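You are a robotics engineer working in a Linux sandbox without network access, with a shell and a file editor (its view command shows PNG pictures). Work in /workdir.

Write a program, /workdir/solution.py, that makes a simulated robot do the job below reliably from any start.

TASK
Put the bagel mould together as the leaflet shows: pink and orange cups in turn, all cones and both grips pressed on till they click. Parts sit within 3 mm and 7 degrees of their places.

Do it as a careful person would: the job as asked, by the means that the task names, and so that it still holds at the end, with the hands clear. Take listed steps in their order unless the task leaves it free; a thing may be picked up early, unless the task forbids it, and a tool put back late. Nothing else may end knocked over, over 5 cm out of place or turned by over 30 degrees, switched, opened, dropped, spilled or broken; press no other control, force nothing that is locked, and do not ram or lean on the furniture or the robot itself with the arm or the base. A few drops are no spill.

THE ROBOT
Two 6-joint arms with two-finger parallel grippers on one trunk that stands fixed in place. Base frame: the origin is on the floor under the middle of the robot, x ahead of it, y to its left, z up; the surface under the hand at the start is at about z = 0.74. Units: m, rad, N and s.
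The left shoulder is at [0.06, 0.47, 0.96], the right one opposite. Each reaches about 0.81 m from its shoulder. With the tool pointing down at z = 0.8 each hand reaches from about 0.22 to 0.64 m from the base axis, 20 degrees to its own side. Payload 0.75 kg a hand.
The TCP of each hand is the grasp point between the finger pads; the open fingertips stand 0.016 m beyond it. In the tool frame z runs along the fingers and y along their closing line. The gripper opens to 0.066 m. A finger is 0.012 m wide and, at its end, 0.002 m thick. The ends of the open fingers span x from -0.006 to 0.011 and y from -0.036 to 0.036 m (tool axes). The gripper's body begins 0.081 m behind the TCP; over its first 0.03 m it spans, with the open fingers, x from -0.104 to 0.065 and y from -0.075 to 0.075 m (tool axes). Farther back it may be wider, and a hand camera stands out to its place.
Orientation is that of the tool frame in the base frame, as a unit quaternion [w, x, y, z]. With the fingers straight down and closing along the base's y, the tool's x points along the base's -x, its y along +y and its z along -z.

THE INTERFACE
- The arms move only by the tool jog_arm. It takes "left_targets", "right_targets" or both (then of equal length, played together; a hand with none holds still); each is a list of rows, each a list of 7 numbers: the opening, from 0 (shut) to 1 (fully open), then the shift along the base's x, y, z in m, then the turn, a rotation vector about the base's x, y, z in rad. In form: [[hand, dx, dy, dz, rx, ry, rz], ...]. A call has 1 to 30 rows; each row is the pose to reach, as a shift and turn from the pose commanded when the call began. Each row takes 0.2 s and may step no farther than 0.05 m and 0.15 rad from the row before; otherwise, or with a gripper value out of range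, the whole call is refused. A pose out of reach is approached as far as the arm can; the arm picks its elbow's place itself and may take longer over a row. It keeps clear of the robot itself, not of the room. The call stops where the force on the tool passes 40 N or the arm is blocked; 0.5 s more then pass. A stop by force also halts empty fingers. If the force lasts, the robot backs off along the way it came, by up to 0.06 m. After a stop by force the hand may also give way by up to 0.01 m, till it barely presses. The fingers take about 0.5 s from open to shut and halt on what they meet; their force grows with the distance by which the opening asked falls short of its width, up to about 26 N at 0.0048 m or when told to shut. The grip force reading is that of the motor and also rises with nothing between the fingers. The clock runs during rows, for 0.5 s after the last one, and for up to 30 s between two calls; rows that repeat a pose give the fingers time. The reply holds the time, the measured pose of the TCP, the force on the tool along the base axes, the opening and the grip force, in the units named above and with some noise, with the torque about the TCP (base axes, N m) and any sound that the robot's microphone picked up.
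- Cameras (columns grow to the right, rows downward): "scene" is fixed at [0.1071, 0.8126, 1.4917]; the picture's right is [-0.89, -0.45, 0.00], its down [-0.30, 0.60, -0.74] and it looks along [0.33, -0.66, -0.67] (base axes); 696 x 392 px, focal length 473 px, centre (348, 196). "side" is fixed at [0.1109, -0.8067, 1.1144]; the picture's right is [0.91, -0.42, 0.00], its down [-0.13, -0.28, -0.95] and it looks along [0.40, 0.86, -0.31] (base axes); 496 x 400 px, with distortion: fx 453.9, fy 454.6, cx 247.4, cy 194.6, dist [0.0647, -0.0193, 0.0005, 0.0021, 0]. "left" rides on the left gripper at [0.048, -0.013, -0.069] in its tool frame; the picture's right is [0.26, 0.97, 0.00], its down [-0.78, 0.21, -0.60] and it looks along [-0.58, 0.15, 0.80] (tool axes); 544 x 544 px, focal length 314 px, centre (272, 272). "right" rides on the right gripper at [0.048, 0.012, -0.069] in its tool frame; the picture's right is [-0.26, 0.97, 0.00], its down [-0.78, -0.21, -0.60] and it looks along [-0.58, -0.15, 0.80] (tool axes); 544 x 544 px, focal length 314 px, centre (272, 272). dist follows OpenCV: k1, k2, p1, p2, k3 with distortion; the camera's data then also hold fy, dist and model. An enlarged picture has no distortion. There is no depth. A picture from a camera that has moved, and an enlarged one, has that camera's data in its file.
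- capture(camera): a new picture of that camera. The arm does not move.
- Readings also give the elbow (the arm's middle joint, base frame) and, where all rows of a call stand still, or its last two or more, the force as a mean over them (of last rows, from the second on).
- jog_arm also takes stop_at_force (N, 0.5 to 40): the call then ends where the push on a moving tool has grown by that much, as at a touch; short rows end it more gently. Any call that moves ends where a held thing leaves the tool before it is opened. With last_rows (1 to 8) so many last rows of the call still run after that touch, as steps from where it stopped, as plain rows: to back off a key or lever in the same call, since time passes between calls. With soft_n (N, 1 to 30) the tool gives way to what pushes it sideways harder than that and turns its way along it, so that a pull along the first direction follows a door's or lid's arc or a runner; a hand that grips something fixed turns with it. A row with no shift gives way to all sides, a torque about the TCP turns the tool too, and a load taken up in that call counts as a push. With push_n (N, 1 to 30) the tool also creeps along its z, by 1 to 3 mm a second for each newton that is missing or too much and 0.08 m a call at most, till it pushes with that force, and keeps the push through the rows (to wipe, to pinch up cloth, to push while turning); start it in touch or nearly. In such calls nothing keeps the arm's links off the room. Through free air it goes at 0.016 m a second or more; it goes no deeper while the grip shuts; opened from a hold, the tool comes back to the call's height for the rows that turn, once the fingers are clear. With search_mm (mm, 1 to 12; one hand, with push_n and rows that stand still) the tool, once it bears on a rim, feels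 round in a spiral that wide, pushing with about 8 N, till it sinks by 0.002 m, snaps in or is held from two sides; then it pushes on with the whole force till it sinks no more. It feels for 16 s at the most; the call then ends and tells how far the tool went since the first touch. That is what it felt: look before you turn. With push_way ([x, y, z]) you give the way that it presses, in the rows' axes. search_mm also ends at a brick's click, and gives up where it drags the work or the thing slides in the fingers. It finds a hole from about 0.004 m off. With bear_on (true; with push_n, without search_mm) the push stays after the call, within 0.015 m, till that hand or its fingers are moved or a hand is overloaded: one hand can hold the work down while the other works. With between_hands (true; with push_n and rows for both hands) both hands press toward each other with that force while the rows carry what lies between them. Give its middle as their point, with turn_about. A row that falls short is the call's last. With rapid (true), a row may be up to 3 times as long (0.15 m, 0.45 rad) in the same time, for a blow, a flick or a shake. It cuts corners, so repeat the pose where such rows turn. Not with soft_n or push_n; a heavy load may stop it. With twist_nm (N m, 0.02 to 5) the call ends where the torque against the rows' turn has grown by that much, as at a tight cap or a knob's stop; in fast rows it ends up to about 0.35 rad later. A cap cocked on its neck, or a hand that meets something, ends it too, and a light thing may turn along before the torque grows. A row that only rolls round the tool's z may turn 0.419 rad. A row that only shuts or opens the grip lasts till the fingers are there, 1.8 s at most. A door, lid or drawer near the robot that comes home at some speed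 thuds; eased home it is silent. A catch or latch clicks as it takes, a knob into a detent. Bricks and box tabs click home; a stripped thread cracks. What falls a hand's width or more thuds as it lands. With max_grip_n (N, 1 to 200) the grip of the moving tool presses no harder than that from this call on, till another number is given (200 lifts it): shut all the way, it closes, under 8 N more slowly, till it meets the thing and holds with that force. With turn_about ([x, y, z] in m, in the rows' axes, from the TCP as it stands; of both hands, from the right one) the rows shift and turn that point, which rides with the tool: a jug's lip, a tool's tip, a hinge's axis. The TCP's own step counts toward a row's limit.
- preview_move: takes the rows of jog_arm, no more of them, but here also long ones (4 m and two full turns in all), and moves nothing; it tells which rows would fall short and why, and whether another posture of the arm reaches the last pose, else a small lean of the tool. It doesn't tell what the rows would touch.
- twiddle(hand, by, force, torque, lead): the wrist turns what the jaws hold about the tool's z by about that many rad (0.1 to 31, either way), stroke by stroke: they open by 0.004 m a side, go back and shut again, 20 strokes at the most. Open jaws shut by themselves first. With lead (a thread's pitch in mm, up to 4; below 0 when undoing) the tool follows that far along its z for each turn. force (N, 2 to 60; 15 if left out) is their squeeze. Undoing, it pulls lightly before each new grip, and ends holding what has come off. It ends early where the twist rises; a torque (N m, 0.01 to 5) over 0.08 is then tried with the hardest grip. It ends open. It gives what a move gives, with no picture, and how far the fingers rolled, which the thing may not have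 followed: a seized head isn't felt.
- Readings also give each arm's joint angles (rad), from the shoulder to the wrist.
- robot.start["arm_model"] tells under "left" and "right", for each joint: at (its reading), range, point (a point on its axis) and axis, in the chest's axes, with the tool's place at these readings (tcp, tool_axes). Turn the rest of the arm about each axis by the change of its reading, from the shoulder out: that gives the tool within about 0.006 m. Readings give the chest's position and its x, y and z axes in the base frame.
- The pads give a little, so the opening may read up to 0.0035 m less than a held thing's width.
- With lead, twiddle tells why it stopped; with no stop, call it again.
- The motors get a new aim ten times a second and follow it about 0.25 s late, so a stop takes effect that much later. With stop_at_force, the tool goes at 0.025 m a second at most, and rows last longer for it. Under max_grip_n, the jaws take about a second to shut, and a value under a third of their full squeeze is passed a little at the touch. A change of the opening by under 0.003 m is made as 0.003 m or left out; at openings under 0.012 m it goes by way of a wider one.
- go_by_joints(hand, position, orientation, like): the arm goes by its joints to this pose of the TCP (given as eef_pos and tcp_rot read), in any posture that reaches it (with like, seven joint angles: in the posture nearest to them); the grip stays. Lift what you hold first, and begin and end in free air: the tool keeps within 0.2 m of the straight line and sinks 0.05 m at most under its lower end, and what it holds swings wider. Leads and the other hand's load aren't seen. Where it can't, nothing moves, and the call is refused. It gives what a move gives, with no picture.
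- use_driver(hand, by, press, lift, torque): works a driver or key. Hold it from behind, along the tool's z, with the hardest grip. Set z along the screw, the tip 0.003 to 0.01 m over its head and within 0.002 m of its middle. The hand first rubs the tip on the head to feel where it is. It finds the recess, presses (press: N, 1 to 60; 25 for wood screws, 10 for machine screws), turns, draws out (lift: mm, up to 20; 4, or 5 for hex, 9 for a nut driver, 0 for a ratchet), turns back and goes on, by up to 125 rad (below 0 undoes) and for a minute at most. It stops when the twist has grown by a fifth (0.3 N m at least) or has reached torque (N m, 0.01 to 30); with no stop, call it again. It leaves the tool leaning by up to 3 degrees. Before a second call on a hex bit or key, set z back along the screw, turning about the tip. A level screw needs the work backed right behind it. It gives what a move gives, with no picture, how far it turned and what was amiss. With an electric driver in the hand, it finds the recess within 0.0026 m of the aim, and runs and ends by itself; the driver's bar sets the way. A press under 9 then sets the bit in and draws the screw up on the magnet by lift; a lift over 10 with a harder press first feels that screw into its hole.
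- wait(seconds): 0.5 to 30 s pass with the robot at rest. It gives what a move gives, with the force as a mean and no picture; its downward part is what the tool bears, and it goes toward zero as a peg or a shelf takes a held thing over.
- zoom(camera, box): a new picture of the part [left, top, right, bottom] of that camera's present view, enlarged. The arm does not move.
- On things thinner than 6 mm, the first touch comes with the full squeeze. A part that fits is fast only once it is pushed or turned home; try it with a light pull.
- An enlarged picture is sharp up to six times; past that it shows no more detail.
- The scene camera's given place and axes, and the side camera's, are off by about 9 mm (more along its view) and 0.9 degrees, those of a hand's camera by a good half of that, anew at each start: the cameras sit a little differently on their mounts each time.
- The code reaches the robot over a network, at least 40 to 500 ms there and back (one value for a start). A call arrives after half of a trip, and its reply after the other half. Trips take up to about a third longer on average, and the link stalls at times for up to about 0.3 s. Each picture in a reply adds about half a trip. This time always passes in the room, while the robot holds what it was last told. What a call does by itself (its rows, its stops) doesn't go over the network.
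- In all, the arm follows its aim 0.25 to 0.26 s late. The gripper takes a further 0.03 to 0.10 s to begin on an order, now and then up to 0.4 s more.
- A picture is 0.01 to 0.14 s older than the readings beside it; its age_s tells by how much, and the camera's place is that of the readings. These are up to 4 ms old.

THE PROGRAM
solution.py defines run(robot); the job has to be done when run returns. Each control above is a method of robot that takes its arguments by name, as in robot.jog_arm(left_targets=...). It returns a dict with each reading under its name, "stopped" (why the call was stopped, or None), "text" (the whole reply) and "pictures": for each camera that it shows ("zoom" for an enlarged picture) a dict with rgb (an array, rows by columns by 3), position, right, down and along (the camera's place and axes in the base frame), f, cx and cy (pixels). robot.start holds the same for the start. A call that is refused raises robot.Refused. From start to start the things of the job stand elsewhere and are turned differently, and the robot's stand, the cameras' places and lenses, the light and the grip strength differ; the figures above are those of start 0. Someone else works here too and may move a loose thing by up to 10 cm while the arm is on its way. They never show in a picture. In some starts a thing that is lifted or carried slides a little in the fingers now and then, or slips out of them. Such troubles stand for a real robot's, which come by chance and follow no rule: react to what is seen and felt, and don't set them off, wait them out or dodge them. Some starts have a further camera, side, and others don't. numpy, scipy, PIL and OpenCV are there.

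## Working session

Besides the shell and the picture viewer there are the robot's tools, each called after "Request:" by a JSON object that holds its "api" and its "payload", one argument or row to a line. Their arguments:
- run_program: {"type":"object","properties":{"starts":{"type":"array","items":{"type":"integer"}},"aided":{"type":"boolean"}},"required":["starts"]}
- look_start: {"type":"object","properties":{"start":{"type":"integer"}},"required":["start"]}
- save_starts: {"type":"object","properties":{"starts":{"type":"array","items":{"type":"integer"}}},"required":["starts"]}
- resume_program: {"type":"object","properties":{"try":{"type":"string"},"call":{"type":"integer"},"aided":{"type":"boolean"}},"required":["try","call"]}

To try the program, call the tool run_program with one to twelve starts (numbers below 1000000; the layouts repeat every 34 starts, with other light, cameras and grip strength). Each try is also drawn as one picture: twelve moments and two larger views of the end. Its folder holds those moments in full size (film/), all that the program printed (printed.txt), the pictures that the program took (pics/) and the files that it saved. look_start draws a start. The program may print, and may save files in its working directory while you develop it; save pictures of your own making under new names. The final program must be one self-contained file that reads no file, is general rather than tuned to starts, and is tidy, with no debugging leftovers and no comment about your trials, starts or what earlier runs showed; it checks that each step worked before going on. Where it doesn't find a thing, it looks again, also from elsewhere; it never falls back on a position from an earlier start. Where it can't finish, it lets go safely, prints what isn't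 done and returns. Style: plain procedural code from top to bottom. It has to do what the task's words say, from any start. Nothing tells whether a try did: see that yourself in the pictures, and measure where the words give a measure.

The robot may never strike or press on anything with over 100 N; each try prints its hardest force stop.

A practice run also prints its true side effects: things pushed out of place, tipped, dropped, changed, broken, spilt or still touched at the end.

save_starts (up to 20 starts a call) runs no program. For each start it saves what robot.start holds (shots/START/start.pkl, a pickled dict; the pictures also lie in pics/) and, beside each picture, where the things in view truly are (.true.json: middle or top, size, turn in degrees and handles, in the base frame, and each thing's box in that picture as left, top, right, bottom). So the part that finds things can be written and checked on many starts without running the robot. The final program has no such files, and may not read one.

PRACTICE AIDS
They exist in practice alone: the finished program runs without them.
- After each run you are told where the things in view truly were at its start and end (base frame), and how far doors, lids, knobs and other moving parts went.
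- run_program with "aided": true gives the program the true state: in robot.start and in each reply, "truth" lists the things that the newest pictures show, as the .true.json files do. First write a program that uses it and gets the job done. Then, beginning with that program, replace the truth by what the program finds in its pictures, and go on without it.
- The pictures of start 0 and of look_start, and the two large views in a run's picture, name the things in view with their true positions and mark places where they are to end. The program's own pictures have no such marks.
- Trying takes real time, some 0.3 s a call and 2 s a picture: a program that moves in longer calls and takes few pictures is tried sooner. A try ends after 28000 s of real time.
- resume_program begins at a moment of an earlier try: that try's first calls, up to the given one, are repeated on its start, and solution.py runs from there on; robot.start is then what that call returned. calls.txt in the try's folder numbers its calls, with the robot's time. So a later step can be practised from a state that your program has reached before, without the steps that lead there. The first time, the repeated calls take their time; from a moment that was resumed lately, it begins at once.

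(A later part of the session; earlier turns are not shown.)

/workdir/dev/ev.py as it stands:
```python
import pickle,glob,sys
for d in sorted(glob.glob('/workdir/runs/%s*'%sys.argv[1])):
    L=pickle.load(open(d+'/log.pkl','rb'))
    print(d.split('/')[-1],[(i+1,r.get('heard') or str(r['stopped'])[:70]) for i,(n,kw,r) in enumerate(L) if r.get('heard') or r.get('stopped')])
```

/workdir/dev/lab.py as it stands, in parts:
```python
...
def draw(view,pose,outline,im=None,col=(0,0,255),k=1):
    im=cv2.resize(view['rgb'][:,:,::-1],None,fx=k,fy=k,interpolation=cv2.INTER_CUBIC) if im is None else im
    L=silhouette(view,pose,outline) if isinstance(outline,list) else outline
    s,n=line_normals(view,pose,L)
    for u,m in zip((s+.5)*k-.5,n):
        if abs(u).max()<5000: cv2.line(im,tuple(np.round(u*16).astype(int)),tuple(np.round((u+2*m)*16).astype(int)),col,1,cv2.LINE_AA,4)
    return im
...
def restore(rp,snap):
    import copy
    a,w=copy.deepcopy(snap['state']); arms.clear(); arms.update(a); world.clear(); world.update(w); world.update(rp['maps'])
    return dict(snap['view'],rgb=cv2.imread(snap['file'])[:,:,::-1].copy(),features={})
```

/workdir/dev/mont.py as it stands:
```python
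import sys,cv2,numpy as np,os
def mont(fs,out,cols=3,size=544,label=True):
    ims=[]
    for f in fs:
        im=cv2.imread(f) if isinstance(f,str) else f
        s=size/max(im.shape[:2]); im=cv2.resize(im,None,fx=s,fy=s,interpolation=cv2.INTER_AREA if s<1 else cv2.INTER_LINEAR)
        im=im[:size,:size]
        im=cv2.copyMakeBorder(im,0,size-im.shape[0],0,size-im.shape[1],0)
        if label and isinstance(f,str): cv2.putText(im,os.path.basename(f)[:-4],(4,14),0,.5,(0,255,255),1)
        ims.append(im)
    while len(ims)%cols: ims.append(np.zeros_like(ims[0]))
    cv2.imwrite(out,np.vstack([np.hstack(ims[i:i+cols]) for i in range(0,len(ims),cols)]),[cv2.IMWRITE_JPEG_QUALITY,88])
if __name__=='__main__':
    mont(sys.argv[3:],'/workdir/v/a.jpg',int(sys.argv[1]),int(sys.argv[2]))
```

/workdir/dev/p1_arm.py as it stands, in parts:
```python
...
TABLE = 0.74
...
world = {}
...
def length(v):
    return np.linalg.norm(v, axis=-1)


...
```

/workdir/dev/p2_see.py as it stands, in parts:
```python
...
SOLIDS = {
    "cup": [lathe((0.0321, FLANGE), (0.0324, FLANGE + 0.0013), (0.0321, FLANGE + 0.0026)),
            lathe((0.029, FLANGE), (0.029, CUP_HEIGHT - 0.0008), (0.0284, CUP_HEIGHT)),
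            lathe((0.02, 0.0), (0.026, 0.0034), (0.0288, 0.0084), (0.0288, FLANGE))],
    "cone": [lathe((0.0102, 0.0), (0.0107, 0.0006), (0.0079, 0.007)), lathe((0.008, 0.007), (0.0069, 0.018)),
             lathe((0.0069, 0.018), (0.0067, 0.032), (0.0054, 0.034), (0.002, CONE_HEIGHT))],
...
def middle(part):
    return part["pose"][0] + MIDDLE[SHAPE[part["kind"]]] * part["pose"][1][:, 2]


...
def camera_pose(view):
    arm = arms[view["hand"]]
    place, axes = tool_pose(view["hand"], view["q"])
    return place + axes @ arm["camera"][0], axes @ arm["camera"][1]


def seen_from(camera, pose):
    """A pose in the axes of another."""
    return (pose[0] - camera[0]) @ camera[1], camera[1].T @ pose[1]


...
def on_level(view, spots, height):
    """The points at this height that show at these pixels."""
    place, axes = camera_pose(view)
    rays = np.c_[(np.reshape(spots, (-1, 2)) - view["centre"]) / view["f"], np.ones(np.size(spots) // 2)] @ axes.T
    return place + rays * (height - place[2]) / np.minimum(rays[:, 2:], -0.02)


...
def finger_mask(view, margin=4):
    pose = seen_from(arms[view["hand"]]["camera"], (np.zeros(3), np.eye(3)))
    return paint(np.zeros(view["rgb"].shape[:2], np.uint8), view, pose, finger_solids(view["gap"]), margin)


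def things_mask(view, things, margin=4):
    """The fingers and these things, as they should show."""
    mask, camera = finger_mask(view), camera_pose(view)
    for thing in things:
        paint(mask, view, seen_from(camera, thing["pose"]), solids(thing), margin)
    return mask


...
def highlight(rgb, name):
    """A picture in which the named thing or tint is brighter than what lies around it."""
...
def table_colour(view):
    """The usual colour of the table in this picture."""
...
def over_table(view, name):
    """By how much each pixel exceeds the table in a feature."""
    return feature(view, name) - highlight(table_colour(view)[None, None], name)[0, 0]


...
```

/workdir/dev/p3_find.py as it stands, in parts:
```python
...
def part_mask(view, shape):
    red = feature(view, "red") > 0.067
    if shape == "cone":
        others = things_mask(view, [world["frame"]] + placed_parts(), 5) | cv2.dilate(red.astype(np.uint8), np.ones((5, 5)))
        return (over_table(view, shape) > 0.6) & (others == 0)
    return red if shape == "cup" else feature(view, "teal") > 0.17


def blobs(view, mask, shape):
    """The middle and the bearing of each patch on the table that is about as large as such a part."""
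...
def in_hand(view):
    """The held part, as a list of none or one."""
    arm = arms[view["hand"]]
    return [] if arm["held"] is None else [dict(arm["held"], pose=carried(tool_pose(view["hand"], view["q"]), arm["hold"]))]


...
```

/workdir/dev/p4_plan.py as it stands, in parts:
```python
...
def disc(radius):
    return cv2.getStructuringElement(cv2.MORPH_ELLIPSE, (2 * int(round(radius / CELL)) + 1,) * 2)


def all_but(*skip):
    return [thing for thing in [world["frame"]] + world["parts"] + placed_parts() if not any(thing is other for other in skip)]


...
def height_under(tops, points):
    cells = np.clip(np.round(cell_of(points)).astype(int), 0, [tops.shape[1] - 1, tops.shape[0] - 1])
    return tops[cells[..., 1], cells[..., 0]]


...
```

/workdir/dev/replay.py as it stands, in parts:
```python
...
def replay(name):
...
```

```bash
cd /workdir/dev; cat p5_job.py; cat notes.py
```

```text
# ---------------------------------------------------------------- handling parts

SQUEEZE = {"cup": 8.0, "cone": 200.0, "grip": 200.0, "frame": 200.0}
ENTRY = {"cup": 0.006, "cone": 0.0085, "grip": 0.009}


def lifted(pose, height):
    return pose[0] + height * UP, pose[1]


def above(hand, pose):
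    return tool_pose(hand)[0][2] - pose[0][2]


def hover(hand, pose):
    """Goes to the place above a tool pose and takes a picture there."""
    q = joints_for(hand, *lifted(pose, HOVER), slack=0.15)
    return take_view(hand) if q is not None and travel(hand, q) else None


def lower(hand, pose):
    """Comes down to a tool pose. False if the hand stays above it."""
    for _ in range(2):
        if not reach(hand, [pose], 0.5):
            return False
        if above(hand, pose) < 0.003:
            return True
    return False


def rise(hand):
    pose = tool_pose(hand)
    if not reach(hand, [lifted(pose, HOVER / 3), lifted(pose, HOVER)]) and above(hand, pose) < HOVER / 2:
        drive(hand, [arms[hand]["q"] - [0, HOVER / 0.5, 0, 0, 0, 0]], 0.6)


def still_held(hand):
    arm = arms[hand]
    if arm["held"] is not None and arm["gap"] < 0.004:
        note("LOST", arm["gap"], tool_pose(hand)[0] * 1000)
        arm["held"], world["changed at"] = None, np.r_[tool_pose(hand)[0][:2], TABLE]
    return arm["held"] is not None


def pinch(grasp):
    """Comes down around a thing and shuts the fingers. If they do not hold it, they open and rise again."""
    hand, style, pose = grasp["hand"], grasp["style"], grasp["pose"]
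    if reach(hand, [lifted(pose, 0.017)]) and settle(hand, lifted(pose, 0.017), 0.001) and lower(hand, pose):
        note("down", pose_miss(tool_pose(hand), pose) * 1000, force(hand))
        set_gap(hand, 0.0, max_grip_n=SQUEEZE[SHAPE[grasp["part"]["kind"]]])
        note("gap", arms[hand]["gap"] * 1000)
        if 0.72 * style["width"] - 0.002 < arms[hand]["gap"] < style["width"] + 0.003 + 0.015 * abs(style["skew"]):
            return True
        set_gap(hand, style["gap"])
    note("PINCH FAILED", pose_miss(tool_pose(hand), pose) * 1000, force(hand))
    rise(hand)
    return False


def take(grasp):
    """Looks closely at a part and picks it up. False if it is not as expected, or not in the fingers."""
    hand, part, style = grasp["hand"], grasp["part"], grasp["style"]
    arm, before = arms[hand], dict(part)
    arm["opening"] = style["gap"]
    part["failures"].append((hand, style["name"]))
    view = hover(hand, grasp["pose"])
    if view is None:
        return False
    note_parts(view, part)
    if part["view"] != view["number"]:
        note("NOT SEEN")
        forget(part)
        world["changed at"] = middle(part)
        return False
    note("seen", (middle(part) - middle(before)) * 1000, part["merit"])
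    alike = [dict(other, headings=[heading]) for other in styles(part) if other["name"] == style["name"]
             for heading in other["headings"] if abs(wrap(heading - grasp["heading"])) < 0.25]
    maps = height_maps(all_but(part))
    grasp = cheapest(best_grasp(hand, part, other, maps, 0.02) for other in alike)
    if not possible(grasp) or part["kind"] != before["kind"] or part["pose"][1][:, 2] @ before["pose"][1][:, 2] < 0.9:
        note("CHANGED")
        return False
    if not pinch(grasp):
        part["merit"] = 0.0
        return False
    forget(part)
    offset = (grasp["pose"][0] - tool_pose(hand)[0]) @ grasp["pose"][1] * [1, 0, 1]
    arm["held"], arm["hold"], arm["grasp"] = part, (grasp["hold"][0] + offset, grasp["hold"][1]), grasp
    rise(hand)
    return still_held(hand)


def let_go(hand):
    """Opens the fingers a little and leaves upward. Returns the part, with the pose in which it was left."""
    arm = arms[hand]
    part, arm["held"] = arm["held"], None
    part.update(pose=carried(tool_pose(hand), arm["hold"]), merit=0.7)
    set_gap(hand, release_gap(arm["grasp"]))
    rise(hand)
    return part


def held_grasp(hand):
    return dict(arms[hand]["grasp"], hold=arms[hand]["hold"])


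def put_down(hand, way):
    """Sets the held part on the table as planned, or else on another free place."""
    arm, part, tried = arms[hand], arms[hand]["held"], []
    track_hold(take_view(hand))
    for _ in range(8):
        grasp, maps, room = held_grasp(hand), height_maps(all_but()), elbow_room(part)
        spots = free_spots(part, [hand], tool_pose(hand)[0])
        choices = [(spot, table_poses(grasp, spot, stand)) for stand in (True, False) for spot in spots]
        if way["spot"] is not None:
            choices.insert(0, (way["spot"], table_poses(grasp, way["spot"], True) if way["stand"] and part["kind"] != "grip" else [way["goal"]]))
        settings = (dict(best_setting(grasp, poses, maps), spot=spot) for spot, poses in choices
                    if height_under(room, spot) > 0.01 and all(length(spot - other) > 0.02 for other in tried))
        setting = next(filter(possible, settings), None)
        if setting is None:
            break
        tried.append(setting["spot"])
        view = hover(hand, holding(arm["hold"], setting["pose"]))
        if not still_held(hand):
            return
        if view is None:
            continue
        track_hold(view)
        note_parts(view)
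        pose = holding(arm["hold"], setting["pose"])
        clear = height_under(elbow_room(part), setting["spot"]) > 0.005 and ease(hand, pose, release_gap(grasp), height_maps(all_but()), 0.05) < np.inf
        down = clear and reach(hand, [lifted(pose, 0.008)]) and lower(hand, lifted(pose, -0.001))
        note("put", clear, down, pose_miss(tool_pose(hand), pose) * 1000, force(hand))
        if not still_held(hand):
            return
        if down:
            let_go(hand)
            part["pose"] = resting(SHAPE[part["kind"]], setting["spot"], np.eye(3)) if upright(part) and part["kind"] != "grip" else part["pose"]
            part["failures"] = part["failures"] if way["spot"] is None else []
            world["parts"].append(part)
            return
        rise(hand)
    set_down_anyhow(hand)


def set_down_anyhow(hand):
    """Lowers the hand over a free place until it or its load is on the table, and lets go."""
    note("ANYHOW")
    arm = arms[hand]
    spot = (free_spots(arm["held"], [hand], tool_pose(hand)[0]) + [tool_pose(hand)[0]])[0]
    axes = tool_axes(bearing(spot - shoulder(hand)), 0.25)
    pose = np.r_[spot[:2], TABLE - (moving_points(hand) @ axes[2]).min()], axes
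    if hover(hand, pose):
        lower(hand, pose)
    let_go(hand)
    world["changed at"] = np.r_[spot[:2], TABLE]


# ---------------------------------------------------------------- mounting

def clicked(hand):
    return any(word in arms[hand]["sounds"] for word in ("snap", "click"))


def sight_seat(view, seat):
    """Measures the seat close up. False if it is not as expected."""
    found = track_frame(view, seat_pose(seat)[0])
    return track_cup(view, seat) if seat["kind"] == "cone" else found


def seated(hand, seat, spin):
    """The tool pose that has the held part in its seat, turned by spin in the frame."""
    return holding(arms[hand]["hold"], (seat_pose(seat)[0], world["frame"]["pose"][1] @ spin))


def run_up(hand, entry):
    """The pose from which the shoulder alone brings the tool down to the entry, and the way that the held part comes."""
    q, point = joints_for(hand, *entry, slack=0.2), arms[hand]["hold"][0]
    if q is None:
        return lifted(entry, 0.006), UP
    start = tool_pose(hand, q - [0, 0.006 / length((entry[0] - shoulder(hand))[:2]), 0, 0, 0, 0])
    return start, start[0] - entry[0] + (start[1] - entry[1]) @ point


def thread(hand, seat, spin, aside):
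    """Lines the held part up just above its seat and lowers it in. False if it catches."""
    arm, entry = arms[hand], ENTRY[SHAPE[seat["kind"]]]
    if not reach(hand, [run_up(hand, lifted(seated(hand, seat, spin), entry + 0.001))[0]]) or not still_held(hand):
        return False
    view = take_view(hand)
    if not track_hold(view) or not sight_seat(view, seat):
        return False
    goal = seated(hand, seat, spin)
    start, way = run_up(hand, (goal[0] + entry * UP + aside, goal[1]))
    if not settle(hand, start, 0.0006, arm["hold"][0], way):
        return False
    for _ in range(2):
        drop = above(hand, goal) - entry + 0.0045
        if drop > 0.0015:
            drive(hand, [arm["q"] + [0, drop / length((goal[0] - shoulder(hand))[:2]), 0, 0, 0, 0]], 0.2)
            note("in", pose_miss(tool_pose(hand), goal) * 1000, force(hand), clicked(hand))
    if above(hand, goal) > entry - 0.002:
        return False
    reach(hand, [goal], 0.3)
    note("on", pose_miss(tool_pose(hand), goal) * 1000, force(hand), clicked(hand))
    return above(hand, goal) < (0.003 if SHAPE[seat["kind"]] == "cup" else 0.006)


def press_home(hand):
    """Presses harder and harder until the part clicks."""
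    for _ in range(7):
        if clicked(hand) or not lean_on(hand, 5.0):
            break
        note("press", force(hand), clicked(hand))
    return clicked(hand)


def mount(hand, seat):
    """Brings the held part to its seat and, but for a cup, presses it on till it clicks."""
    arm = arms[hand]
    for approach in range(3):
        setting = best_setting(held_grasp(hand), seat_poses(seat), seat_maps(seat), 0.02) if seat_is_ready(seat) else NO_WAY
        if not possible(setting):
            return
        spin = world["frame"]["pose"][1].T @ setting["pose"][1]
        view = hover(hand, seated(hand, seat, spin))
        if not still_held(hand) or view is None or not track_hold(view):
            return
        if not sight_seat(view, seat):
            inspect()
            continue
        if ease(hand, seated(hand, seat, spin), release_gap(arm["grasp"]), seat_maps(seat), 0.05) == np.inf:
            continue
        for attempt in range(3):
            arm["sounds"] = ""
            aside = 0.0006 * approach * about_z(2.1 * attempt + approach)[:, 0]
            entered = thread(hand, seat, spin, aside)
            if not still_held(hand):
                return
            if clicked(hand) or entered and (SHAPE[seat["kind"]] == "cup" or press_home(hand)):
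                drive(hand, [arm["q"] - [0, 0.0002, 0, 0, 0, 0]])
                seat["part"] = dict(let_go(hand), pose=seat_pose(seat))
                view = take_view(hand)
                track_frame(view, seat_pose(seat)[0])
                if sits_well(view, seat) is False:
                    inspect()
                return
        rise(hand)


# ---------------------------------------------------------------- keeping track

def get_ready(robot):
    link["robot"] = robot
    world.update({"parts": [], "seats": [], "frame": {"kind": "frame", "pose": (np.array([0.5, 0.0, TABLE + PLATE]), np.eye(3))},
                  "room": ROBOT_STAND, "reserved": np.zeros(GRID.shape[:2], np.uint8), "changed at": None})
    for hand in SIDE:
        arms[hand] = {"offsets": np.zeros(6), "base": np.zeros(3), "camera": (MOUNT_PLACE[hand], MOUNT_AXES[hand]),
                      "opening": FULL_GAP, "held": None, "sounds": ""}
    take_readings(robot.start)
    for arm in arms.values():
        arm["aim"] = arm["q"]


def calibrate():
    """Surveys the table and calibrates both arms against the frame. False if the pictures do not agree."""
    views, closer, sightings = [], [], []
    for hand in ("right", "left"):
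        own = list(overviews(hand))
        if len(own) < 2 or calibrate_camera(own) < 0.4:
            return False
        views += own
    for view in views:
        sighted = spot_frame(view, 0.55)
        if sighted is not None:
            sightings.append((view, sighted))
            world["frame"]["pose"] = level_pose(carried(camera_pose(view), sighted))
    if not sightings:
        return False
    note("calibration", calibrate_arms(sightings))
    map_room(views)
    for hand in ("left", "right"):
        closer += frame_views(hand, 4)
    for view in closer:
        sighted = sight_frame(view, world["frame"]["pose"], 0.38) or spot_frame(view, 0.55)
        sightings += [] if sighted is None else [(view, sighted)]
    misses = calibrate_arms(sightings)
    note("calibration", misses, len(closer), world["frame"]["pose"][0] * 1000)
    if (misses > 10).sum() > 1 or any(sum(view["hand"] == hand for view, _ in sightings) < 3 for hand in SIDE):
        return False
    map_room(views)
    for view in views + closer:
        note_parts(view)
    return True


def lay_out_seats():
    """The seats in the leaflet's order; the row nearer the robot is pink, orange, pink."""
    axes = world["frame"]["pose"][1]
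    holes = sorted(HOLES, key=lambda hole: -(axes @ hole)[0])
    cups = [{"kind": "pink" if ((axes @ (hole * [0, 1, 0]))[0] < 0) == (hole[0] != 0) else "orange", "place": hole - FLANGE * UP,
             "axes": np.eye(3)} for hole in holes]
    cones = [{"kind": "cone", "place": cup["place"] + CUP_FLOOR * UP, "axes": np.eye(3), "cup": cup} for cup in cups]
    grips = [{"kind": "grip", "place": rib, "axes": about_z(np.pi / 2)} for rib in RIBS]
    world["seats"] = sorted(cups, key=lambda cup: cup["kind"] != "pink") + cones + grips
    for seat in world["seats"]:
        seat.update(part=None, tries=0)


def seat_is_ready(seat):
    return seat["part"] is None and (seat["kind"] != "cone" or seat["cup"]["part"] is not None)


def open_seats():
    return [seat for seat in chosen_seats() if seat_is_ready(seat) and seat["tries"] < 12]


def loose_parts(kind):
    """The surest of the known loose parts, no more than can be left."""
    left = COUNT[kind] - sum(part["kind"] == kind for part in placed_parts())
    return sorted((part for part in world["parts"] if part["kind"] == kind), key=lambda part: -part["merit"])[:left]


def all_known():
    return all(sum(part["kind"] == kind for part in world["parts"] + placed_parts()) >= count for kind, count in COUNT.items())


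def search(point):
    """Looks for missing parts, first around this place."""
    note("SEARCH", point * 1000)
    for view in looks_at(point):
        if length(point - world["frame"]["pose"][0]) < 0.25:
            note_frame(view)
        note_parts(view)
        if all_known():
            return


def inspect():
    """Finds the frame again and looks at all that was mounted. A seat that never shows its part counts as empty."""
    note("INSPECT")
    doubted = [(seat, []) for seat in world["seats"] if seat["part"] is not None]
    for view in looks_at(world["frame"]["pose"][0]):
        if note_frame(view):
            doubted = [(seat, verdicts + [sits_well(view, seat)]) for seat, verdicts in doubted]
            doubted = [(seat, verdicts) for seat, verdicts in doubted if True not in verdicts]
            if all(verdicts.count(False) >= 3 for _, verdicts in doubted):
                break
    for seat, verdicts in doubted:
        if verdicts.count(False) >= 2:
            note("EMPTY", seat["kind"])
            seat["part"], world["changed at"] = None, seat_pose(seat)[0]


# ---------------------------------------------------------------- the job

def carry_out(way, seat=None):
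    """Takes a part, and mounts it or sets it down elsewhere."""
    note("PLAN", way["part"]["kind"], way["hand"], middle(way["part"])[:2] * 1000, str(way["style"]["name"]), way["cost"],
         *(("mount", seat_pose(seat)[0][:2] * 1000) if way["spot"] is None else ("stand" if way["stand"] else "lay", way["spot"][:2] * 1000)))
    if take(way) and way["spot"] is None:
        mount(way["hand"], seat)
    if still_held(way["hand"]):
        put_down(way["hand"], way)
    point, world["changed at"] = world["changed at"], None
    if point is not None and not all_known():
        search(point)


def drag_frame(way):
    """Pinches the frame and slides it over the table to its new place."""
    hand = way["hand"]
    note("DRAG", hand, pose_miss(world["frame"]["pose"], way["goal"]) * 1000, way["style"]["lean"], way["cost"])
    arms[hand]["opening"] = way["style"]["gap"]
    view = hover(hand, way["pose"])
    if view and track_frame(view, way["part"]["pose"][0]) and pinch(dict(way, pose=holding(way["hold"], world["frame"]["pose"]))):
        hold = seen_from(tool_pose(hand), world["frame"]["pose"])
        reach(hand, [lifted(holding(hold, pose), 0.001) for pose in frame_path(way["goal"])[1:]], 0.3)
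        note("dragged", pose_miss(carried(tool_pose(hand), hold), way["goal"]) * 1000, force(hand))
        shift_frame(level_pose(carried(tool_pose(hand), hold)))
        set_gap(hand, way["style"]["gap"])
        rise(hand)
    inspect()


def make_room(limit):
    """Fetches the parts that the filled mould would put out of reach, and slides the frame to where all seats can be reached."""
    for _ in range(12):
        drag = NO_WAY if within_reach(world["frame"]["pose"], limit) else plan_drag()
        path = frame_path(drag["goal"]) if possible(drag) else []
        swept = tops_of([{"kind": "frame", "pose": pose} for pose in path], 0.006)
        in_way = [part for part in world["parts"] if ((tops_of([part], 0.002) > TABLE) & (swept > TABLE)).any()]
        later = mould_at(drag.get("goal", world["frame"]["pose"]))
        world["reserved"] = (np.maximum(cv2.dilate(swept, disc(0.02)), tops_of(later, 0.02)) > TABLE).astype(np.uint8)
        maps = height_maps(later)
        awkward = in_way + [part for part in world["parts"] if cheapest(grasps(part, maps))["cost"] > 3.0 and part.get("moves", 0) < 2]
        way = next(filter(possible, map(plan_aside, awkward)), None) or next(filter(possible, map(plan_unblocking, awkward)), None)
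        if way is not None:
            way["part"]["moves"] = way["part"].get("moves", 0) + 1
            carry_out(way)
        elif path and not in_way:
            drag_frame(drag)
            limit += 0.3
        else:
            break
    world["reserved"][:] = 0


def work_toward(seat):
    """Does the next step for a seat or, where there is none, removes what hinders."""
    seat["tries"] += 1
    parts = loose_parts(seat["kind"])
    way = plan_step(seat, parts)
    if not possible(way):
        way = next(filter(possible, map(plan_unblocking, parts)), NO_WAY)
    if possible(way):
        carry_out(way, seat)
        world["reserved"][:] = 0
        return
    note("NO WAY", seat["kind"], len(parts))
    seat["tries"] += 2
    for part in parts:
        forget(part)
    search(middle(parts[0]) if parts else world["frame"]["pose"][0])
    make_room(2.0)


def run(robot):
    get_ready(robot)
    if not any(calibrate() for _ in range(3)):
        print("Not done: the mould's frame was not found, so nothing was mounted.")
        return
    lay_out_seats()
    make_room(0.9)
    for _ in range(150):
        if not open_seats():
            inspect()
        if not open_seats():
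            break
        work_toward(open_seats()[0])
    for hand in SIDE:
        park(hand)
    missing = [seat["kind"] for seat in world["seats"] if seat["part"] is None]
    print("Not done: these seats are empty: " + ", ".join(missing) if missing else "The mould is complete.")
_NOTES = None
def _last():
    return next((e[2] for e in globals().get('LOG', [])[::-1] if 'left_force' in e[2]), {})
def force(hand): return _last().get(hand + '_force', [0, 0, 0])
def note(*a):
    global _NOTES
    if _NOTES is None: _NOTES = open('notes.txt', 'w')
    def f(x):
        if isinstance(x, (str, bool, np.bool_, int)) or x is None: return str(x)
        x = np.asarray(x, float)
        return ('%.2f' % x) if x.ndim == 0 else '[' + ' '.join('%.1f' % v for v in x.ravel()) + ']'
    _NOTES.write('%d/%.0fs ' % (len(globals().get('LOG', [])), _last().get('time_s', 0)) + ' '.join(f(x) for x in a) + '\n'); _NOTES.flush()
def chosen_seats(): return world['seats']
```

```bash
cd /workdir/dev; python3 ev.py 011 2>&1 | cut -c1-260 | head -60; cat lab.py replay.py util.py; ls ../runs/011_start24
```

```text
011_start0 [(236, 'snap'), (308, 'snap'), (364, 'snap'), (409, 'snap'), (473, 'snap'), (565, 'snap'), (591, 'snap'), (637, 'snap')]
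011_start10 [(316, 'snap'), (358, 'snap'), (402, 'snap'), (443, 'snap'), (512, 'snap'), (558, 'snap'), (581, 'snap'), (632, 'snap')]
011_start13 [(352, 'snap'), (393, 'snap'), (440, 'snap'), (488, 'snap'), (554, 'snap'), (621, 'snap'), (655, 'snap'), (740, 'snap')]
011_start15 [(272, 'snap'), (313, 'snap'), (355, 'snap'), (426, 'snap'), (469, 'snap'), (533, 'snap'), (561, 'snap'), (608, 'snap')]
011_start2 [(234, 'snap'), (295, 'snap'), (340, 'snap'), (386, 'snap'), (433, 'snap'), (516, 'snap'), (547, 'snap'), (591, 'snap')]
011_start20 [(344, 'snap'), (395, 'snap'), (433, 'snap'), (477, 'snap'), (524, 'snap'), (567, 'snap'), (601, 'snap'), (643, 'snap')]
011_start24 [(287, 'snap'), (328, 'snap'), (379, 'snap'), (424, 'snap'), (518, 'snap'), (551, 'snap'), (592, 'snap')]
011_start28 [(336, 'snap'), (377, 'snap'), (416, 'snap'), (474, 'snap'), (530, 'snap'), (596, 'snap'), (622, 'snap'), (723, 'snap')]
011_start31 [(253, 'snap'), (298, 'snap'), (344, 'snap'), (386, 'snap'), (480, 'snap'), (545, 'snap'), (575, 'snap'), (615, 'snap')]
011_start32 [(251, 'snap'), (300, 'snap'), (340, 'snap'), (378, 'snap'), (418, 'snap'), (476, 'snap'), (501, 'snap'), (636, 'snap')]
011_start33 [(231, 'snap'), (278, 'snap'), (339, 'snap'), (389, 'snap'), (449, 'snap'), (511, 'snap'), (539, 'snap'), (595, 'snap')]
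011_start7 [(243, 'snap'), (294, 'snap'), (341, 'snap'), (403, 'snap'), (469, 'snap'), (526, 'snap'), (555, 'snap'), (604, 'snap')]
# loads the solution's parts and a run's log for offline work
import sys,os,glob,pickle,json,time
sys.path.insert(0,'/workdir/dev')
for _f in ('p1_arm','p2_see','p3_find','p4_plan','p5_job'):
    if os.path.exists(f'/workdir/dev/{_f}.py'): exec(compile(open(f'/workdir/dev/{_f}.py').read(),_f,'exec'))
from util import load,things
from mont import mont
np.set_printoptions(linewidth=200,suppress=True)
def fresh():
    world.clear()
    for h in SIDE: arms[h]=dict(offsets=np.zeros(6),base=np.zeros(3),camera=(MOUNT_PLACE[h],MOUNT_AXES[h]),mount=(MOUNT_PLACE[h],MOUNT_AXES[h]),opening=FULL_GAP,held=None)
def run_views(folder):
    L=pickle.load(open(f'/workdir/runs/{folder}/log.pkl','rb')); fs=[f for f in sorted(glob.glob(f'/workdir/runs/{folder}/pics/*.png'),key=lambda f:int(os.path.basename(f).split('_')[0])) if not os.path.basename(f).startswith('000')]
    out=[]
    for i,(name,kw,r) in enumerate(L):
        if name in('zoom','capture'):
            f=fs[len(out)]; v=as_view(kw['camera'],load(f)); v.update(file=f,kind=name,call=i); out.append(v)
        else: take_readings(r)
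    return out
def draw(view,pose,outline,im=None,col=(0,0,255),k=1):
    im=cv2.resize(view['rgb'][:,:,::-1],None,fx=k,fy=k,interpolation=cv2.INTER_CUBIC) if im is None else im
    L=silhouette(view,pose,outline) if isinstance(outline,list) else outline
    s,n=line_normals(view,pose,L)
    for u,m in zip((s+.5)*k-.5,n):
        if abs(u).max()<5000: cv2.line(im,tuple(np.round(u*16).astype(int)),tuple(np.round((u+2*m)*16).astype(int)),col,1,cv2.LINE_AA,4)
    return im
from replay import replay
NOTES=[]
def note(*a): NOTES.append(a)
def restore(rp,snap):
    import copy
    a,w=copy.deepcopy(snap['state']); arms.clear(); arms.update(a); world.clear(); world.update(w); world.update(rp['maps'])
    return dict(snap['view'],rgb=cv2.imread(snap['file'])[:,:,::-1].copy(),features={})
# replays a run offline and keeps the program's state at every picture
import sys,os,glob,pickle,copy,numpy as np,cv2
sys.path.insert(0,'/workdir/dev')
from util import load
class Done(BaseException): pass
def replay(name):
    d='/workdir/runs/'+name; cache='/tmp/rp_%s.pkl'%name
    if os.path.exists(cache): return pickle.load(open(cache,'rb'))
    src=open(d+'/solution.py').read().split('LIMIT_S=')[0]; G={}; exec(compile(src,'sol','exec'),G); G['note']=lambda *a:None
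    L=pickle.load(open(d+'/log.pkl','rb')); fs=[f for f in sorted(glob.glob(d+'/pics/*.png'),key=lambda f:int(os.path.basename(f).split('_')[0])) if not os.path.basename(f).startswith('000')]
    snaps=[]; st=dict(i=0,p=0)
    class R:
        class Refused(Exception): pass
        start=pickle.load(open(d+'/start.pkl','rb'))
        def __getattr__(s,name):
            def g(**kw):
                if st['i']>=len(L) or L[st['i']][0]!=name: raise Done
                r=dict(L[st['i']][2]); st['i']+=1
                if name in('capture','zoom'):
                    c=list(r['pictures'])[0]; r['pictures']={c:dict(r['pictures'][c],rgb=cv2.imread(fs[st['p']])[:,:,::-1].copy())}; st['p']+=1
                return r
            return g
    tv=G['take_view']
    def take_view(*a,**k):
        v=tv(*a,**k); w={k:x for k,x in G['world'].items() if k not in('table','room','reserved')}
        snaps.append(dict(call=st['i'],file=fs[st['p']-1],view={k:x for k,x in v.items() if k not in('rgb','features')},state=copy.deepcopy((G['arms'],w)),by=[sys._getframe(i).f_code.co_name for i in (1,2)])); return v
    G['take_view']=take_view
    try: G['run'](R())
    except Done: print('diverged at',st['i'],'of',len(L))
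    out=dict(snaps=snaps,maps={k:G['world'].get(k) for k in('table','room','reserved')}); pickle.dump(out,open(cache,'wb')); return out
if __name__=='__main__':
    for n in sys.argv[1:]: replay(n)
import sys,json,pickle,glob,os
sys.path.insert(0,'/workdir/dev')
from kin import *
def load(f):
    f=f[:-4] if f.endswith('.png') else f
    j=json.load(open(f+'.json'))
    p={k:(np.array(v) if isinstance(v,list) else v) for k,v in j.items()}
    p['rgb']=cv2.imread(f+'.png')[:,:,::-1].copy()
    return p
def project(pic, P):
    d = np.asarray(P) - pic['position']
    z = d @ pic['along']
    return np.stack([pic['cx'] + pic['f'] * (d @ pic['right']) / z, pic['cy'] + pic['f'] * (d @ pic['down']) / z], -1)
def things(i):
    T=[]
    for f in glob.glob(f'/workdir/shots/{i%34}/pics/*.true.json'):
        for t in json.load(open(f))['things']:
            if not any(u['name']==t['name'] and u['centre']==t['centre'] for u in T): T.append(t)
    return T
def cam_R(pic):
    M=np.array([pic['right'],pic['down'],pic['along']]).T
    u,_,v=np.linalg.svd(M); return u@v

def sub(f,*pairs):
    s=open(f).read()
    for a,b in zip(pairs[::2],pairs[1::2]):
        assert s.count(a)==1,(f,a,s.count(a)); s=s.replace(a,b)
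    open(f,'w').write(s)
calls.txt
film
film.png
hang.txt
log.pkl
notes.txt
pics
printed.txt
solution.py
start.pkl
```

View /workdir/start0/pics/000_scene.png

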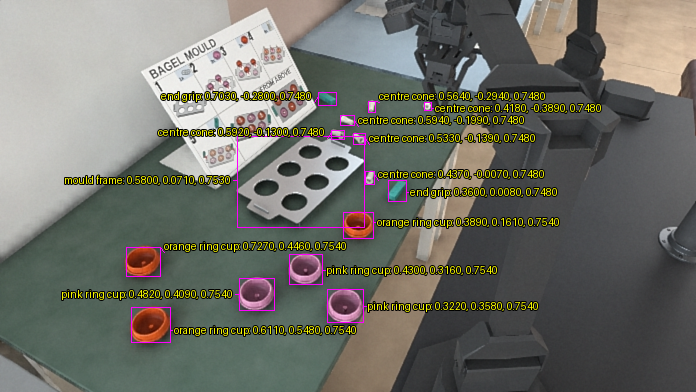

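View /workdir/runs/011_start24/film.png

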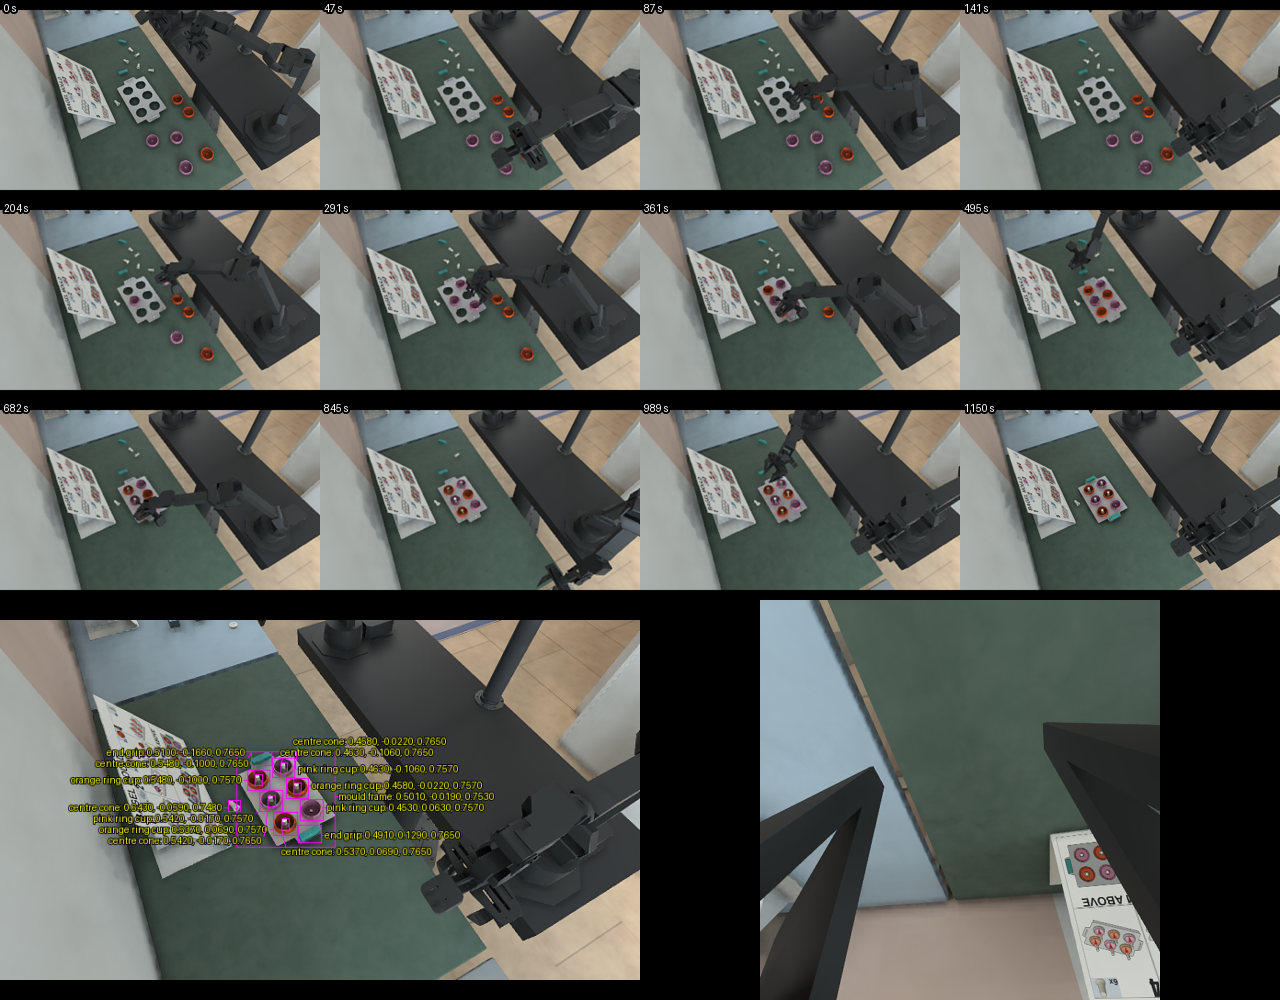

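```bash
cd /workdir; sed -n 1,14p runs/011_start24/notes.txt | cut -c1-200; grep '[A-Z][A-Z]' runs/011_start24/notes.txt | tail -n +30 | cut -c1-150; cat runs/011_start24/printed.txt; cd dev; (time python3 replay.py 011_start24) 2>&1 | tail -5
```

```text
23/65s calibration [0.5 0.6 1.1 0.6]
43/118s calibration [1.5 2.1 1.8 1.2 0.8 0.7 1.0 0.8 0.7 1.1 1.5 0.5] 8 [508.3 -24.5 756.0]
43/118s PLAN cone right [640.0 -65.0] (0.035, -0.68, 0.0) 4.22 lay [600.0 -420.0]
46/134s NOT SEEN
46/134s PLAN pink left [483.7 425.0] (0.058, 0.62, 0.0) 0.66 mount [550.0 -22.1]
49/146s seen [-0.7 -1.2 0.0] 0.88
50/148s settle [0.1 0.1 0.4 -2.8 0.3 0.3]
51/149s down [0.2 0.3 -0.0 -0.5 -4.8 2.8] [-3.6 0.6 2.3]
53/152s gap 50.20
56/159s hold [-2.0 -0.0 0.7 -0.6 0.4 1.7] 0.94 0.78
56/159s frame [0.1 -0.3 -0.6 -1.4 2.2 -1.1] 0.83 155.32
58/161s hold [0.0 -0.0 -0.1 -1.2 1.6 3.4] 0.95 0.77
58/161s frame [0.1 0.1 -1.2 -2.9 1.2 0.1] 0.89 123.34
58/161s settle [0.9 1.3 -4.1 -1.1 0.9 9.4]
498/935s PLAN cone right [540.0 -340.0] (0.0135, 0.25, 0.0) 0.08 mount [461.4 -26.9]
523/971s INSPECT
525/977s NO WAY cone 1
525/977s SEARCH [641.6 -62.8 749.5]
527/983s NO WAY cone 1
527/983s SEARCH [641.3 -65.4 749.8]
529/986s NO WAY cone 1
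529/986s SEARCH [641.6 -65.2 749.7]
531/988s NO WAY cone 1
531/988s SEARCH [641.6 -65.4 749.6]
533/991s PLAN grip right [524.5 -259.5] (0.02, 0.25, 0.0) 1.05 mount [512.9 -171.2]
556/1023s PLAN grip right [422.1 -522.4] (0.02, 0.0, 0.0) 1.23 stand [340.0 0.0]
572/1052s PLAN grip left [340.6 1.9] (0.02, 0.0, 0.0) 1.13 mount [494.3 121.0]
597/1093s INSPECT
Not done: these seats are empty: cone
real 1398 in calls 1337 calls 616 cpu 56
Not done: these seats are empty: cone

real	0m43.894s
user	0m43.429s
sys	0m0.976s
```

```bash
cd /workdir/dev; cat mont.py; cat > x1.py <<'E'
exec(open('lab.py').read())
rp=replay('011_start24')
ims=[]
for s in rp['snaps']:
    if s['call'] in range(44,48) or s['call'] in range(430,434) or s['call'] in range(434,442):
        v=restore(rp,s); print(s['call'],s['by'],[(p['kind'],np.round(middle(p)[:2]*1000),round(p['merit'],2)) for p in world['parts'] if p['kind']=='cone'])
        im=v['rgb'][:,:,::-1].copy()
        for p in world['parts']:
            if p['kind']=='cone': im=draw(v,seen_from(camera_pose(v),p['pose']),SOLIDS['cone'],im)
        ims.append(im)
mont(ims[:6],3)
E
python3 x1.py
```

```text
import sys,cv2,numpy as np,os
def mont(fs,out,cols=3,size=544,label=True):
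    ims=[]
    for f in fs:
        im=cv2.imread(f) if isinstance(f,str) else f
        s=size/max(im.shape[:2]); im=cv2.resize(im,None,fx=s,fy=s,interpolation=cv2.INTER_AREA if s<1 else cv2.INTER_LINEAR)
        im=im[:size,:size]
        im=cv2.copyMakeBorder(im,0,size-im.shape[0],0,size-im.shape[1],0)
        if label and isinstance(f,str): cv2.putText(im,os.path.basename(f)[:-4],(4,14),0,.5,(0,255,255),1)
        ims.append(im)
    while len(ims)%cols: ims.append(np.zeros_like(ims[0]))
    cv2.imwrite(out,np.vstack([np.hstack(ims[i:i+cols]) for i in range(0,len(ims),cols)]),[cv2.IMWRITE_JPEG_QUALITY,88])
if __name__=='__main__':
    mont(sys.argv[3:],'/workdir/v/a.jpg',int(sys.argv[1]),int(sys.argv[2]))
46 ['hover', 'take'] [('cone', array([ 402., -420.]), np.float64(0.68)), ('cone', array([ 385., -357.]), np.float64(0.65)), ('cone', array([ 473., -337.]), np.float64(0.68)), ('cone', array([ 421., -256.]), np.float64(0.7)), ('cone', array([ 362., -189.]), np.float64(0.73)), ('cone', array([640., -65.]), np.float64(0.71)), ('cone', array([422., 576.]), np.float64(0.34))]
433 ['hover', 'take'] [('cone', array([ 387., -356.]), np.float64(0.87)), ('cone', array([422., 576.]), np.float64(0.34))]
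436 ['looks_at', 'search'] [('cone', array([ 387., -356.]), np.float64(0.87))]
438 ['overviews', 'looks_at'] [('cone', array([ 387., -356.]), np.float64(0.87))]
441 ['overviews', 'looks_at'] [('cone', array([ 387., -356.]), np.float64(0.87))]Traceback (most recent call last):
  File "/workdir/dev/x1.py", line 11, in <module>
    mont(ims[:6],3)
    ~~~~^^^^^^^^^^^
  File "/workdir/dev/mont.py", line 12, in mont
    cv2.imwrite(out,np.vstack([np.hstack(ims[i:i+cols]) for i in range(0,len(ims),cols)]),[cv2.IMWRITE_JPEG_QUALITY,88])
    ~~~~~~~~~~~^^^^^^^^^^^^^^^^^^^^^^^^^^^^^^^^^^^^^^^^^^^^^^^^^^^^^^^^^^^^^^^^^^^^^^^^^^^^^^^^^^^^^^^^^^^^^^^^^^^^^^^^^
cv2.error: OpenCV(4.12.0) :-1: error: (-5:Bad argument) in function 'imwrite'
> Overload resolution failed:
>  - Expected 'filename' to be a str or path-like object
>  - Expected 'filename' to be a str or path-like object
```

```bash
cd /workdir/dev; sed -i "s#mont(ims\[:6\],3)#mont(ims[:6],'/workdir/v/a.jpg',3)#" x1.py; python3 x1.py >/dev/null
```

```text
(no output)
```

View /workdir/v/a.jpg

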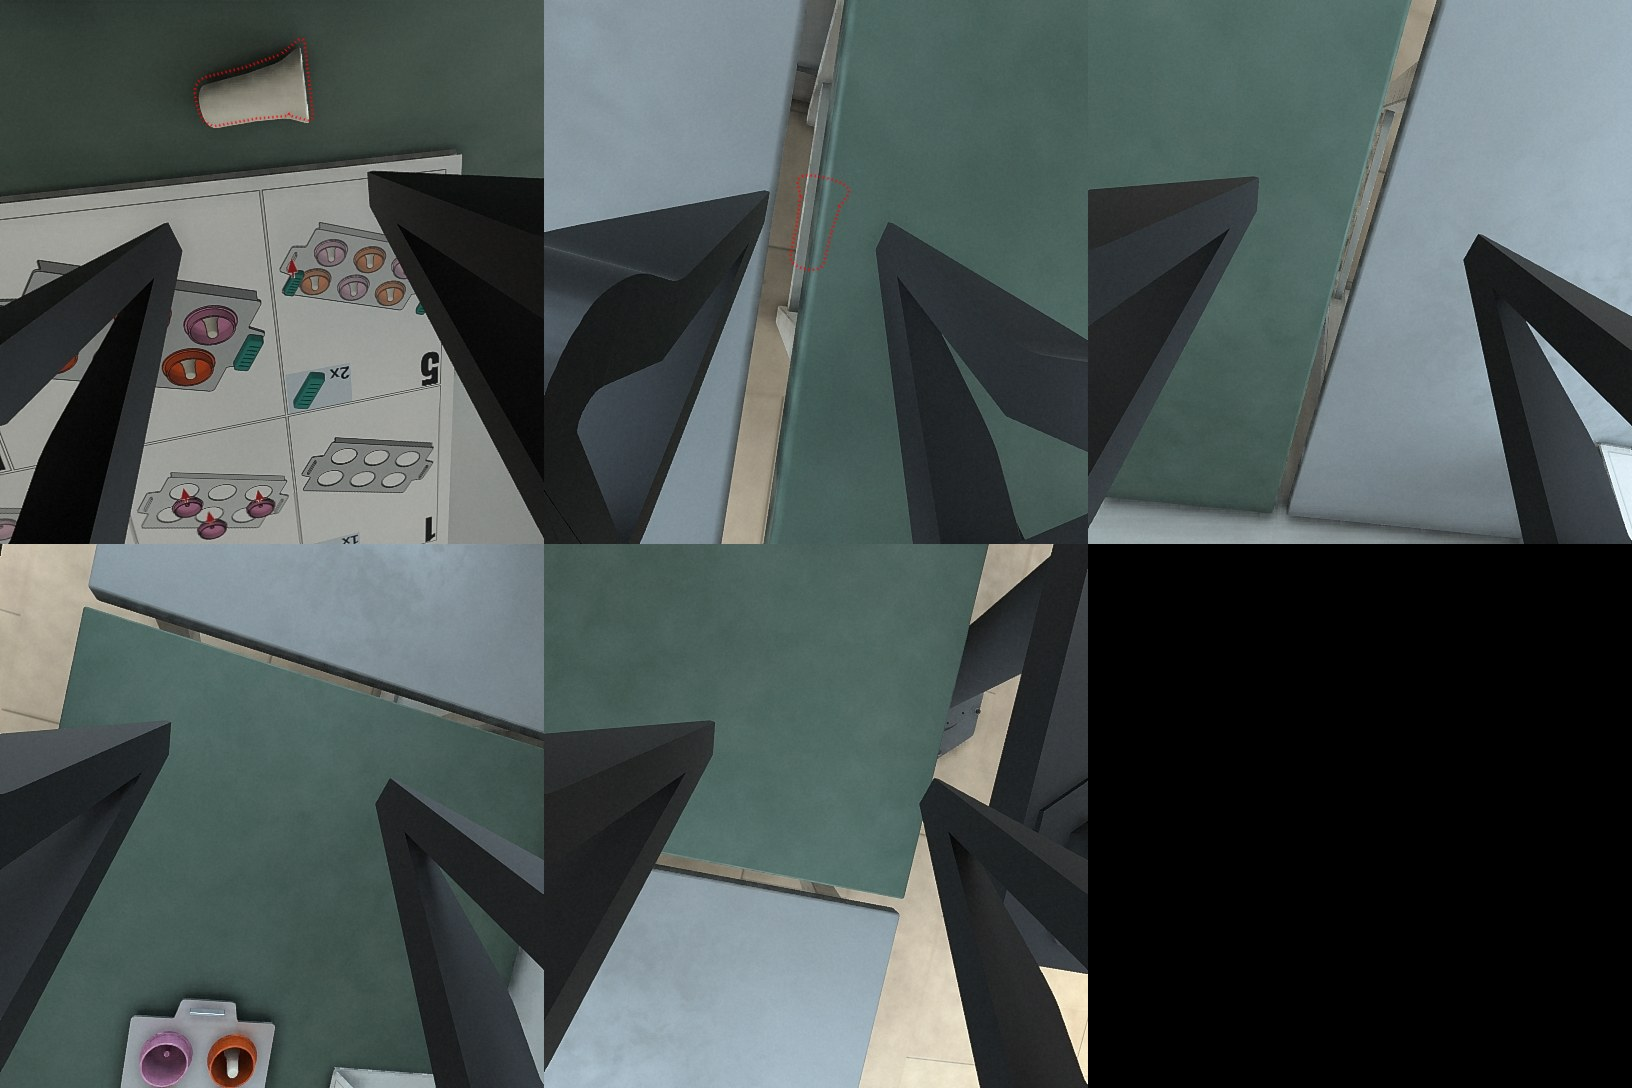

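```bash
cd /workdir/dev; cat > x1.py <<'E'
exec(open('lab.py').read())
rp=replay('011_start24')
s=[s for s in rp['snaps'] if s['call']==46][0]
v=restore(rp,s)
print(table_colour(v), np.median(v['rgb'][20:60,20:100].reshape(-1,3),0))
m=part_mask(v,'cone'); print(list(blobs(v,m,'cone')))
o=over_table(v,'cone'); print(o[85:110:5,230:280:10].round(2))
for n,c in (('011_start0',47),):
    rp=replay(n); s=[s for s in rp['snaps'] if s['call']==c][0]; v2=restore(rp,s)
    im=v2['rgb'][:,:,::-1].copy()
    for p in world['parts']:
        if p['kind']=='cone': im=draw(v2,seen_from(camera_pose(v2),p['pose']),SOLIDS['cone'],im)
    print(table_colour(v2)); m2=part_mask(v2,'cone'); print(list(blobs(v2,m2,'cone')))
mont([np.dstack([m*255]*3).astype(np.uint8),im,np.dstack([m2*255]*3).astype(np.uint8)],'/workdir/v/a.jpg',3,400)
E
python3 x1.py; for s in 2 7 10 13 15 20 28 31 32 33; do echo 011_start$s; done | xargs -P 2 -n 1 python3 replay.py 2>&1 | tail -12
```

```text
[122. 123. 112.] [50. 61. 54.]
[]
[[-0.55 -0.47 -0.31 -0.13 -0.08]
 [-0.28 -0.14 -0.07 -0.02  0.  ]
 [-0.08 -0.03  0.03  0.09  0.1 ]
 [ 0.1   0.11  0.12  0.16  0.21]
 [ 0.2   0.23  0.25  0.26  0.27]]
The mould is complete.
[166. 164. 160.]
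[]
The mould is complete.
The mould is complete.
The mould is complete.
The mould is complete.
The mould is complete.
The mould is complete.
The mould is complete.
The mould is complete.
The mould is complete.
The mould is complete.
```

View /workdir/v/a.jpg

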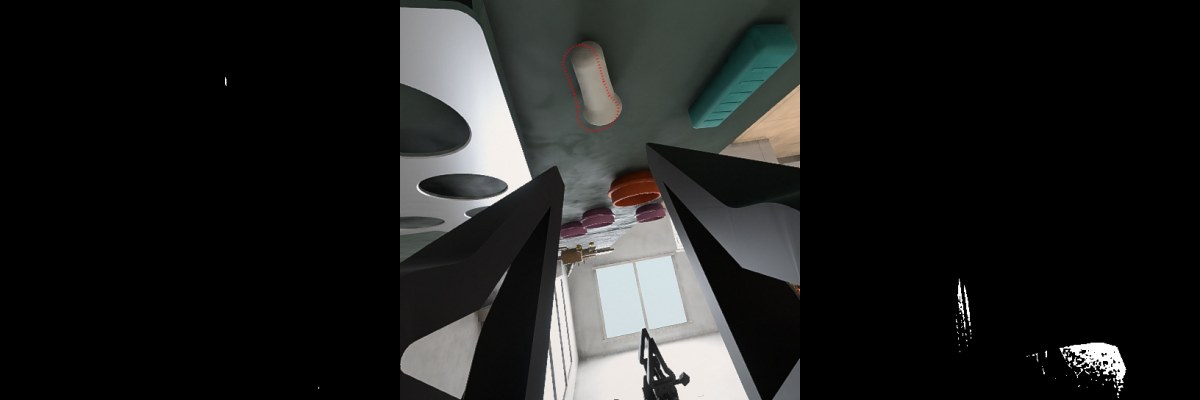

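```bash
cd /workdir/dev; cat > x2.py <<'E'
exec(open('lab.py').read())
def tc2(view):
    spots = np.mgrid[4:view["rgb"].shape[0]:8, 4:view["rgb"].shape[1]:8].reshape(2, -1)
    places = on_level(view, spots[::-1].T, TABLE)
    colours = cv2.blur(view["rgb"], (5, 5))[tuple(spots)].astype(float)
    green = colours @ [-1, 2, -1] / (colours.sum(1) + 30)
    usable = (finger_mask(view, 20)[tuple(spots)] == 0) & (colours[:, 1] < 1.5 * colours[:, 0])
    usable &= (abs(places[:, 0] - 0.5) < 0.3) & (abs(places[:, 1]) < 0.65)
    return np.median(colours[usable & (green > 0.6*np.percentile(green[usable],95))], axis=0)
def oracle(view):
    spots = np.mgrid[4:544:8, 4:544:8].reshape(2, -1)
    places = on_level(view, spots[::-1].T, TABLE)
    ok=(things_mask(view,all_but()+in_hand(view),15)[tuple(spots)]==0)&(finger_mask(view,25)[tuple(spots)]==0)&(height_under(cv2.erode(world['table'],disc(0.02)),places)>0)&(height_under(world['room'],places)<TABLE+0.001)&(length(places-camera_pose(view)[0])<0.55)
    return np.median(view['rgb'][tuple(spots)][ok],0) if ok.sum()>30 else None
R=[]
for n in sorted(glob.glob('/workdir/runs/011_*')):
    n=os.path.basename(n); rp=replay(n)
    for s in rp['snaps'][16::2]:
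        v=restore(rp,s); o=oracle(v)
        if o is None: continue
        h=lambda c:highlight(np.array(c,float)[None,None],'cone')[0,0]
        R.append((n,s['call'],h(table_colour(v))-h(o),h(tc2(v))-h(o)))
a=np.array([r[2:] for r in R]); print(len(a)); print(np.percentile(a,[0,1,5,50,95,99,100],axis=0).T.round(2))
print([ (r[0],r[1],round(float(r[3]),2)) for r in sorted(R,key=lambda r:-abs(r[3]))[:8]])
E
python3 x2.py
```

```text
643
[[-0.19 -0.05 -0.02  0.03  1.19  1.48  1.75]
 [-0.64 -0.39 -0.15 -0.02  0.01  0.02  0.09]]
[('011_start28', 46, -0.64), ('011_start10', 88, -0.48), ('011_start20', 247, -0.43), ('011_start28', 247, -0.42), ('011_start32', 48, -0.42), ('011_start15', 58, -0.4), ('011_start28', 479, -0.39), ('011_start28', 117, -0.39)]
```

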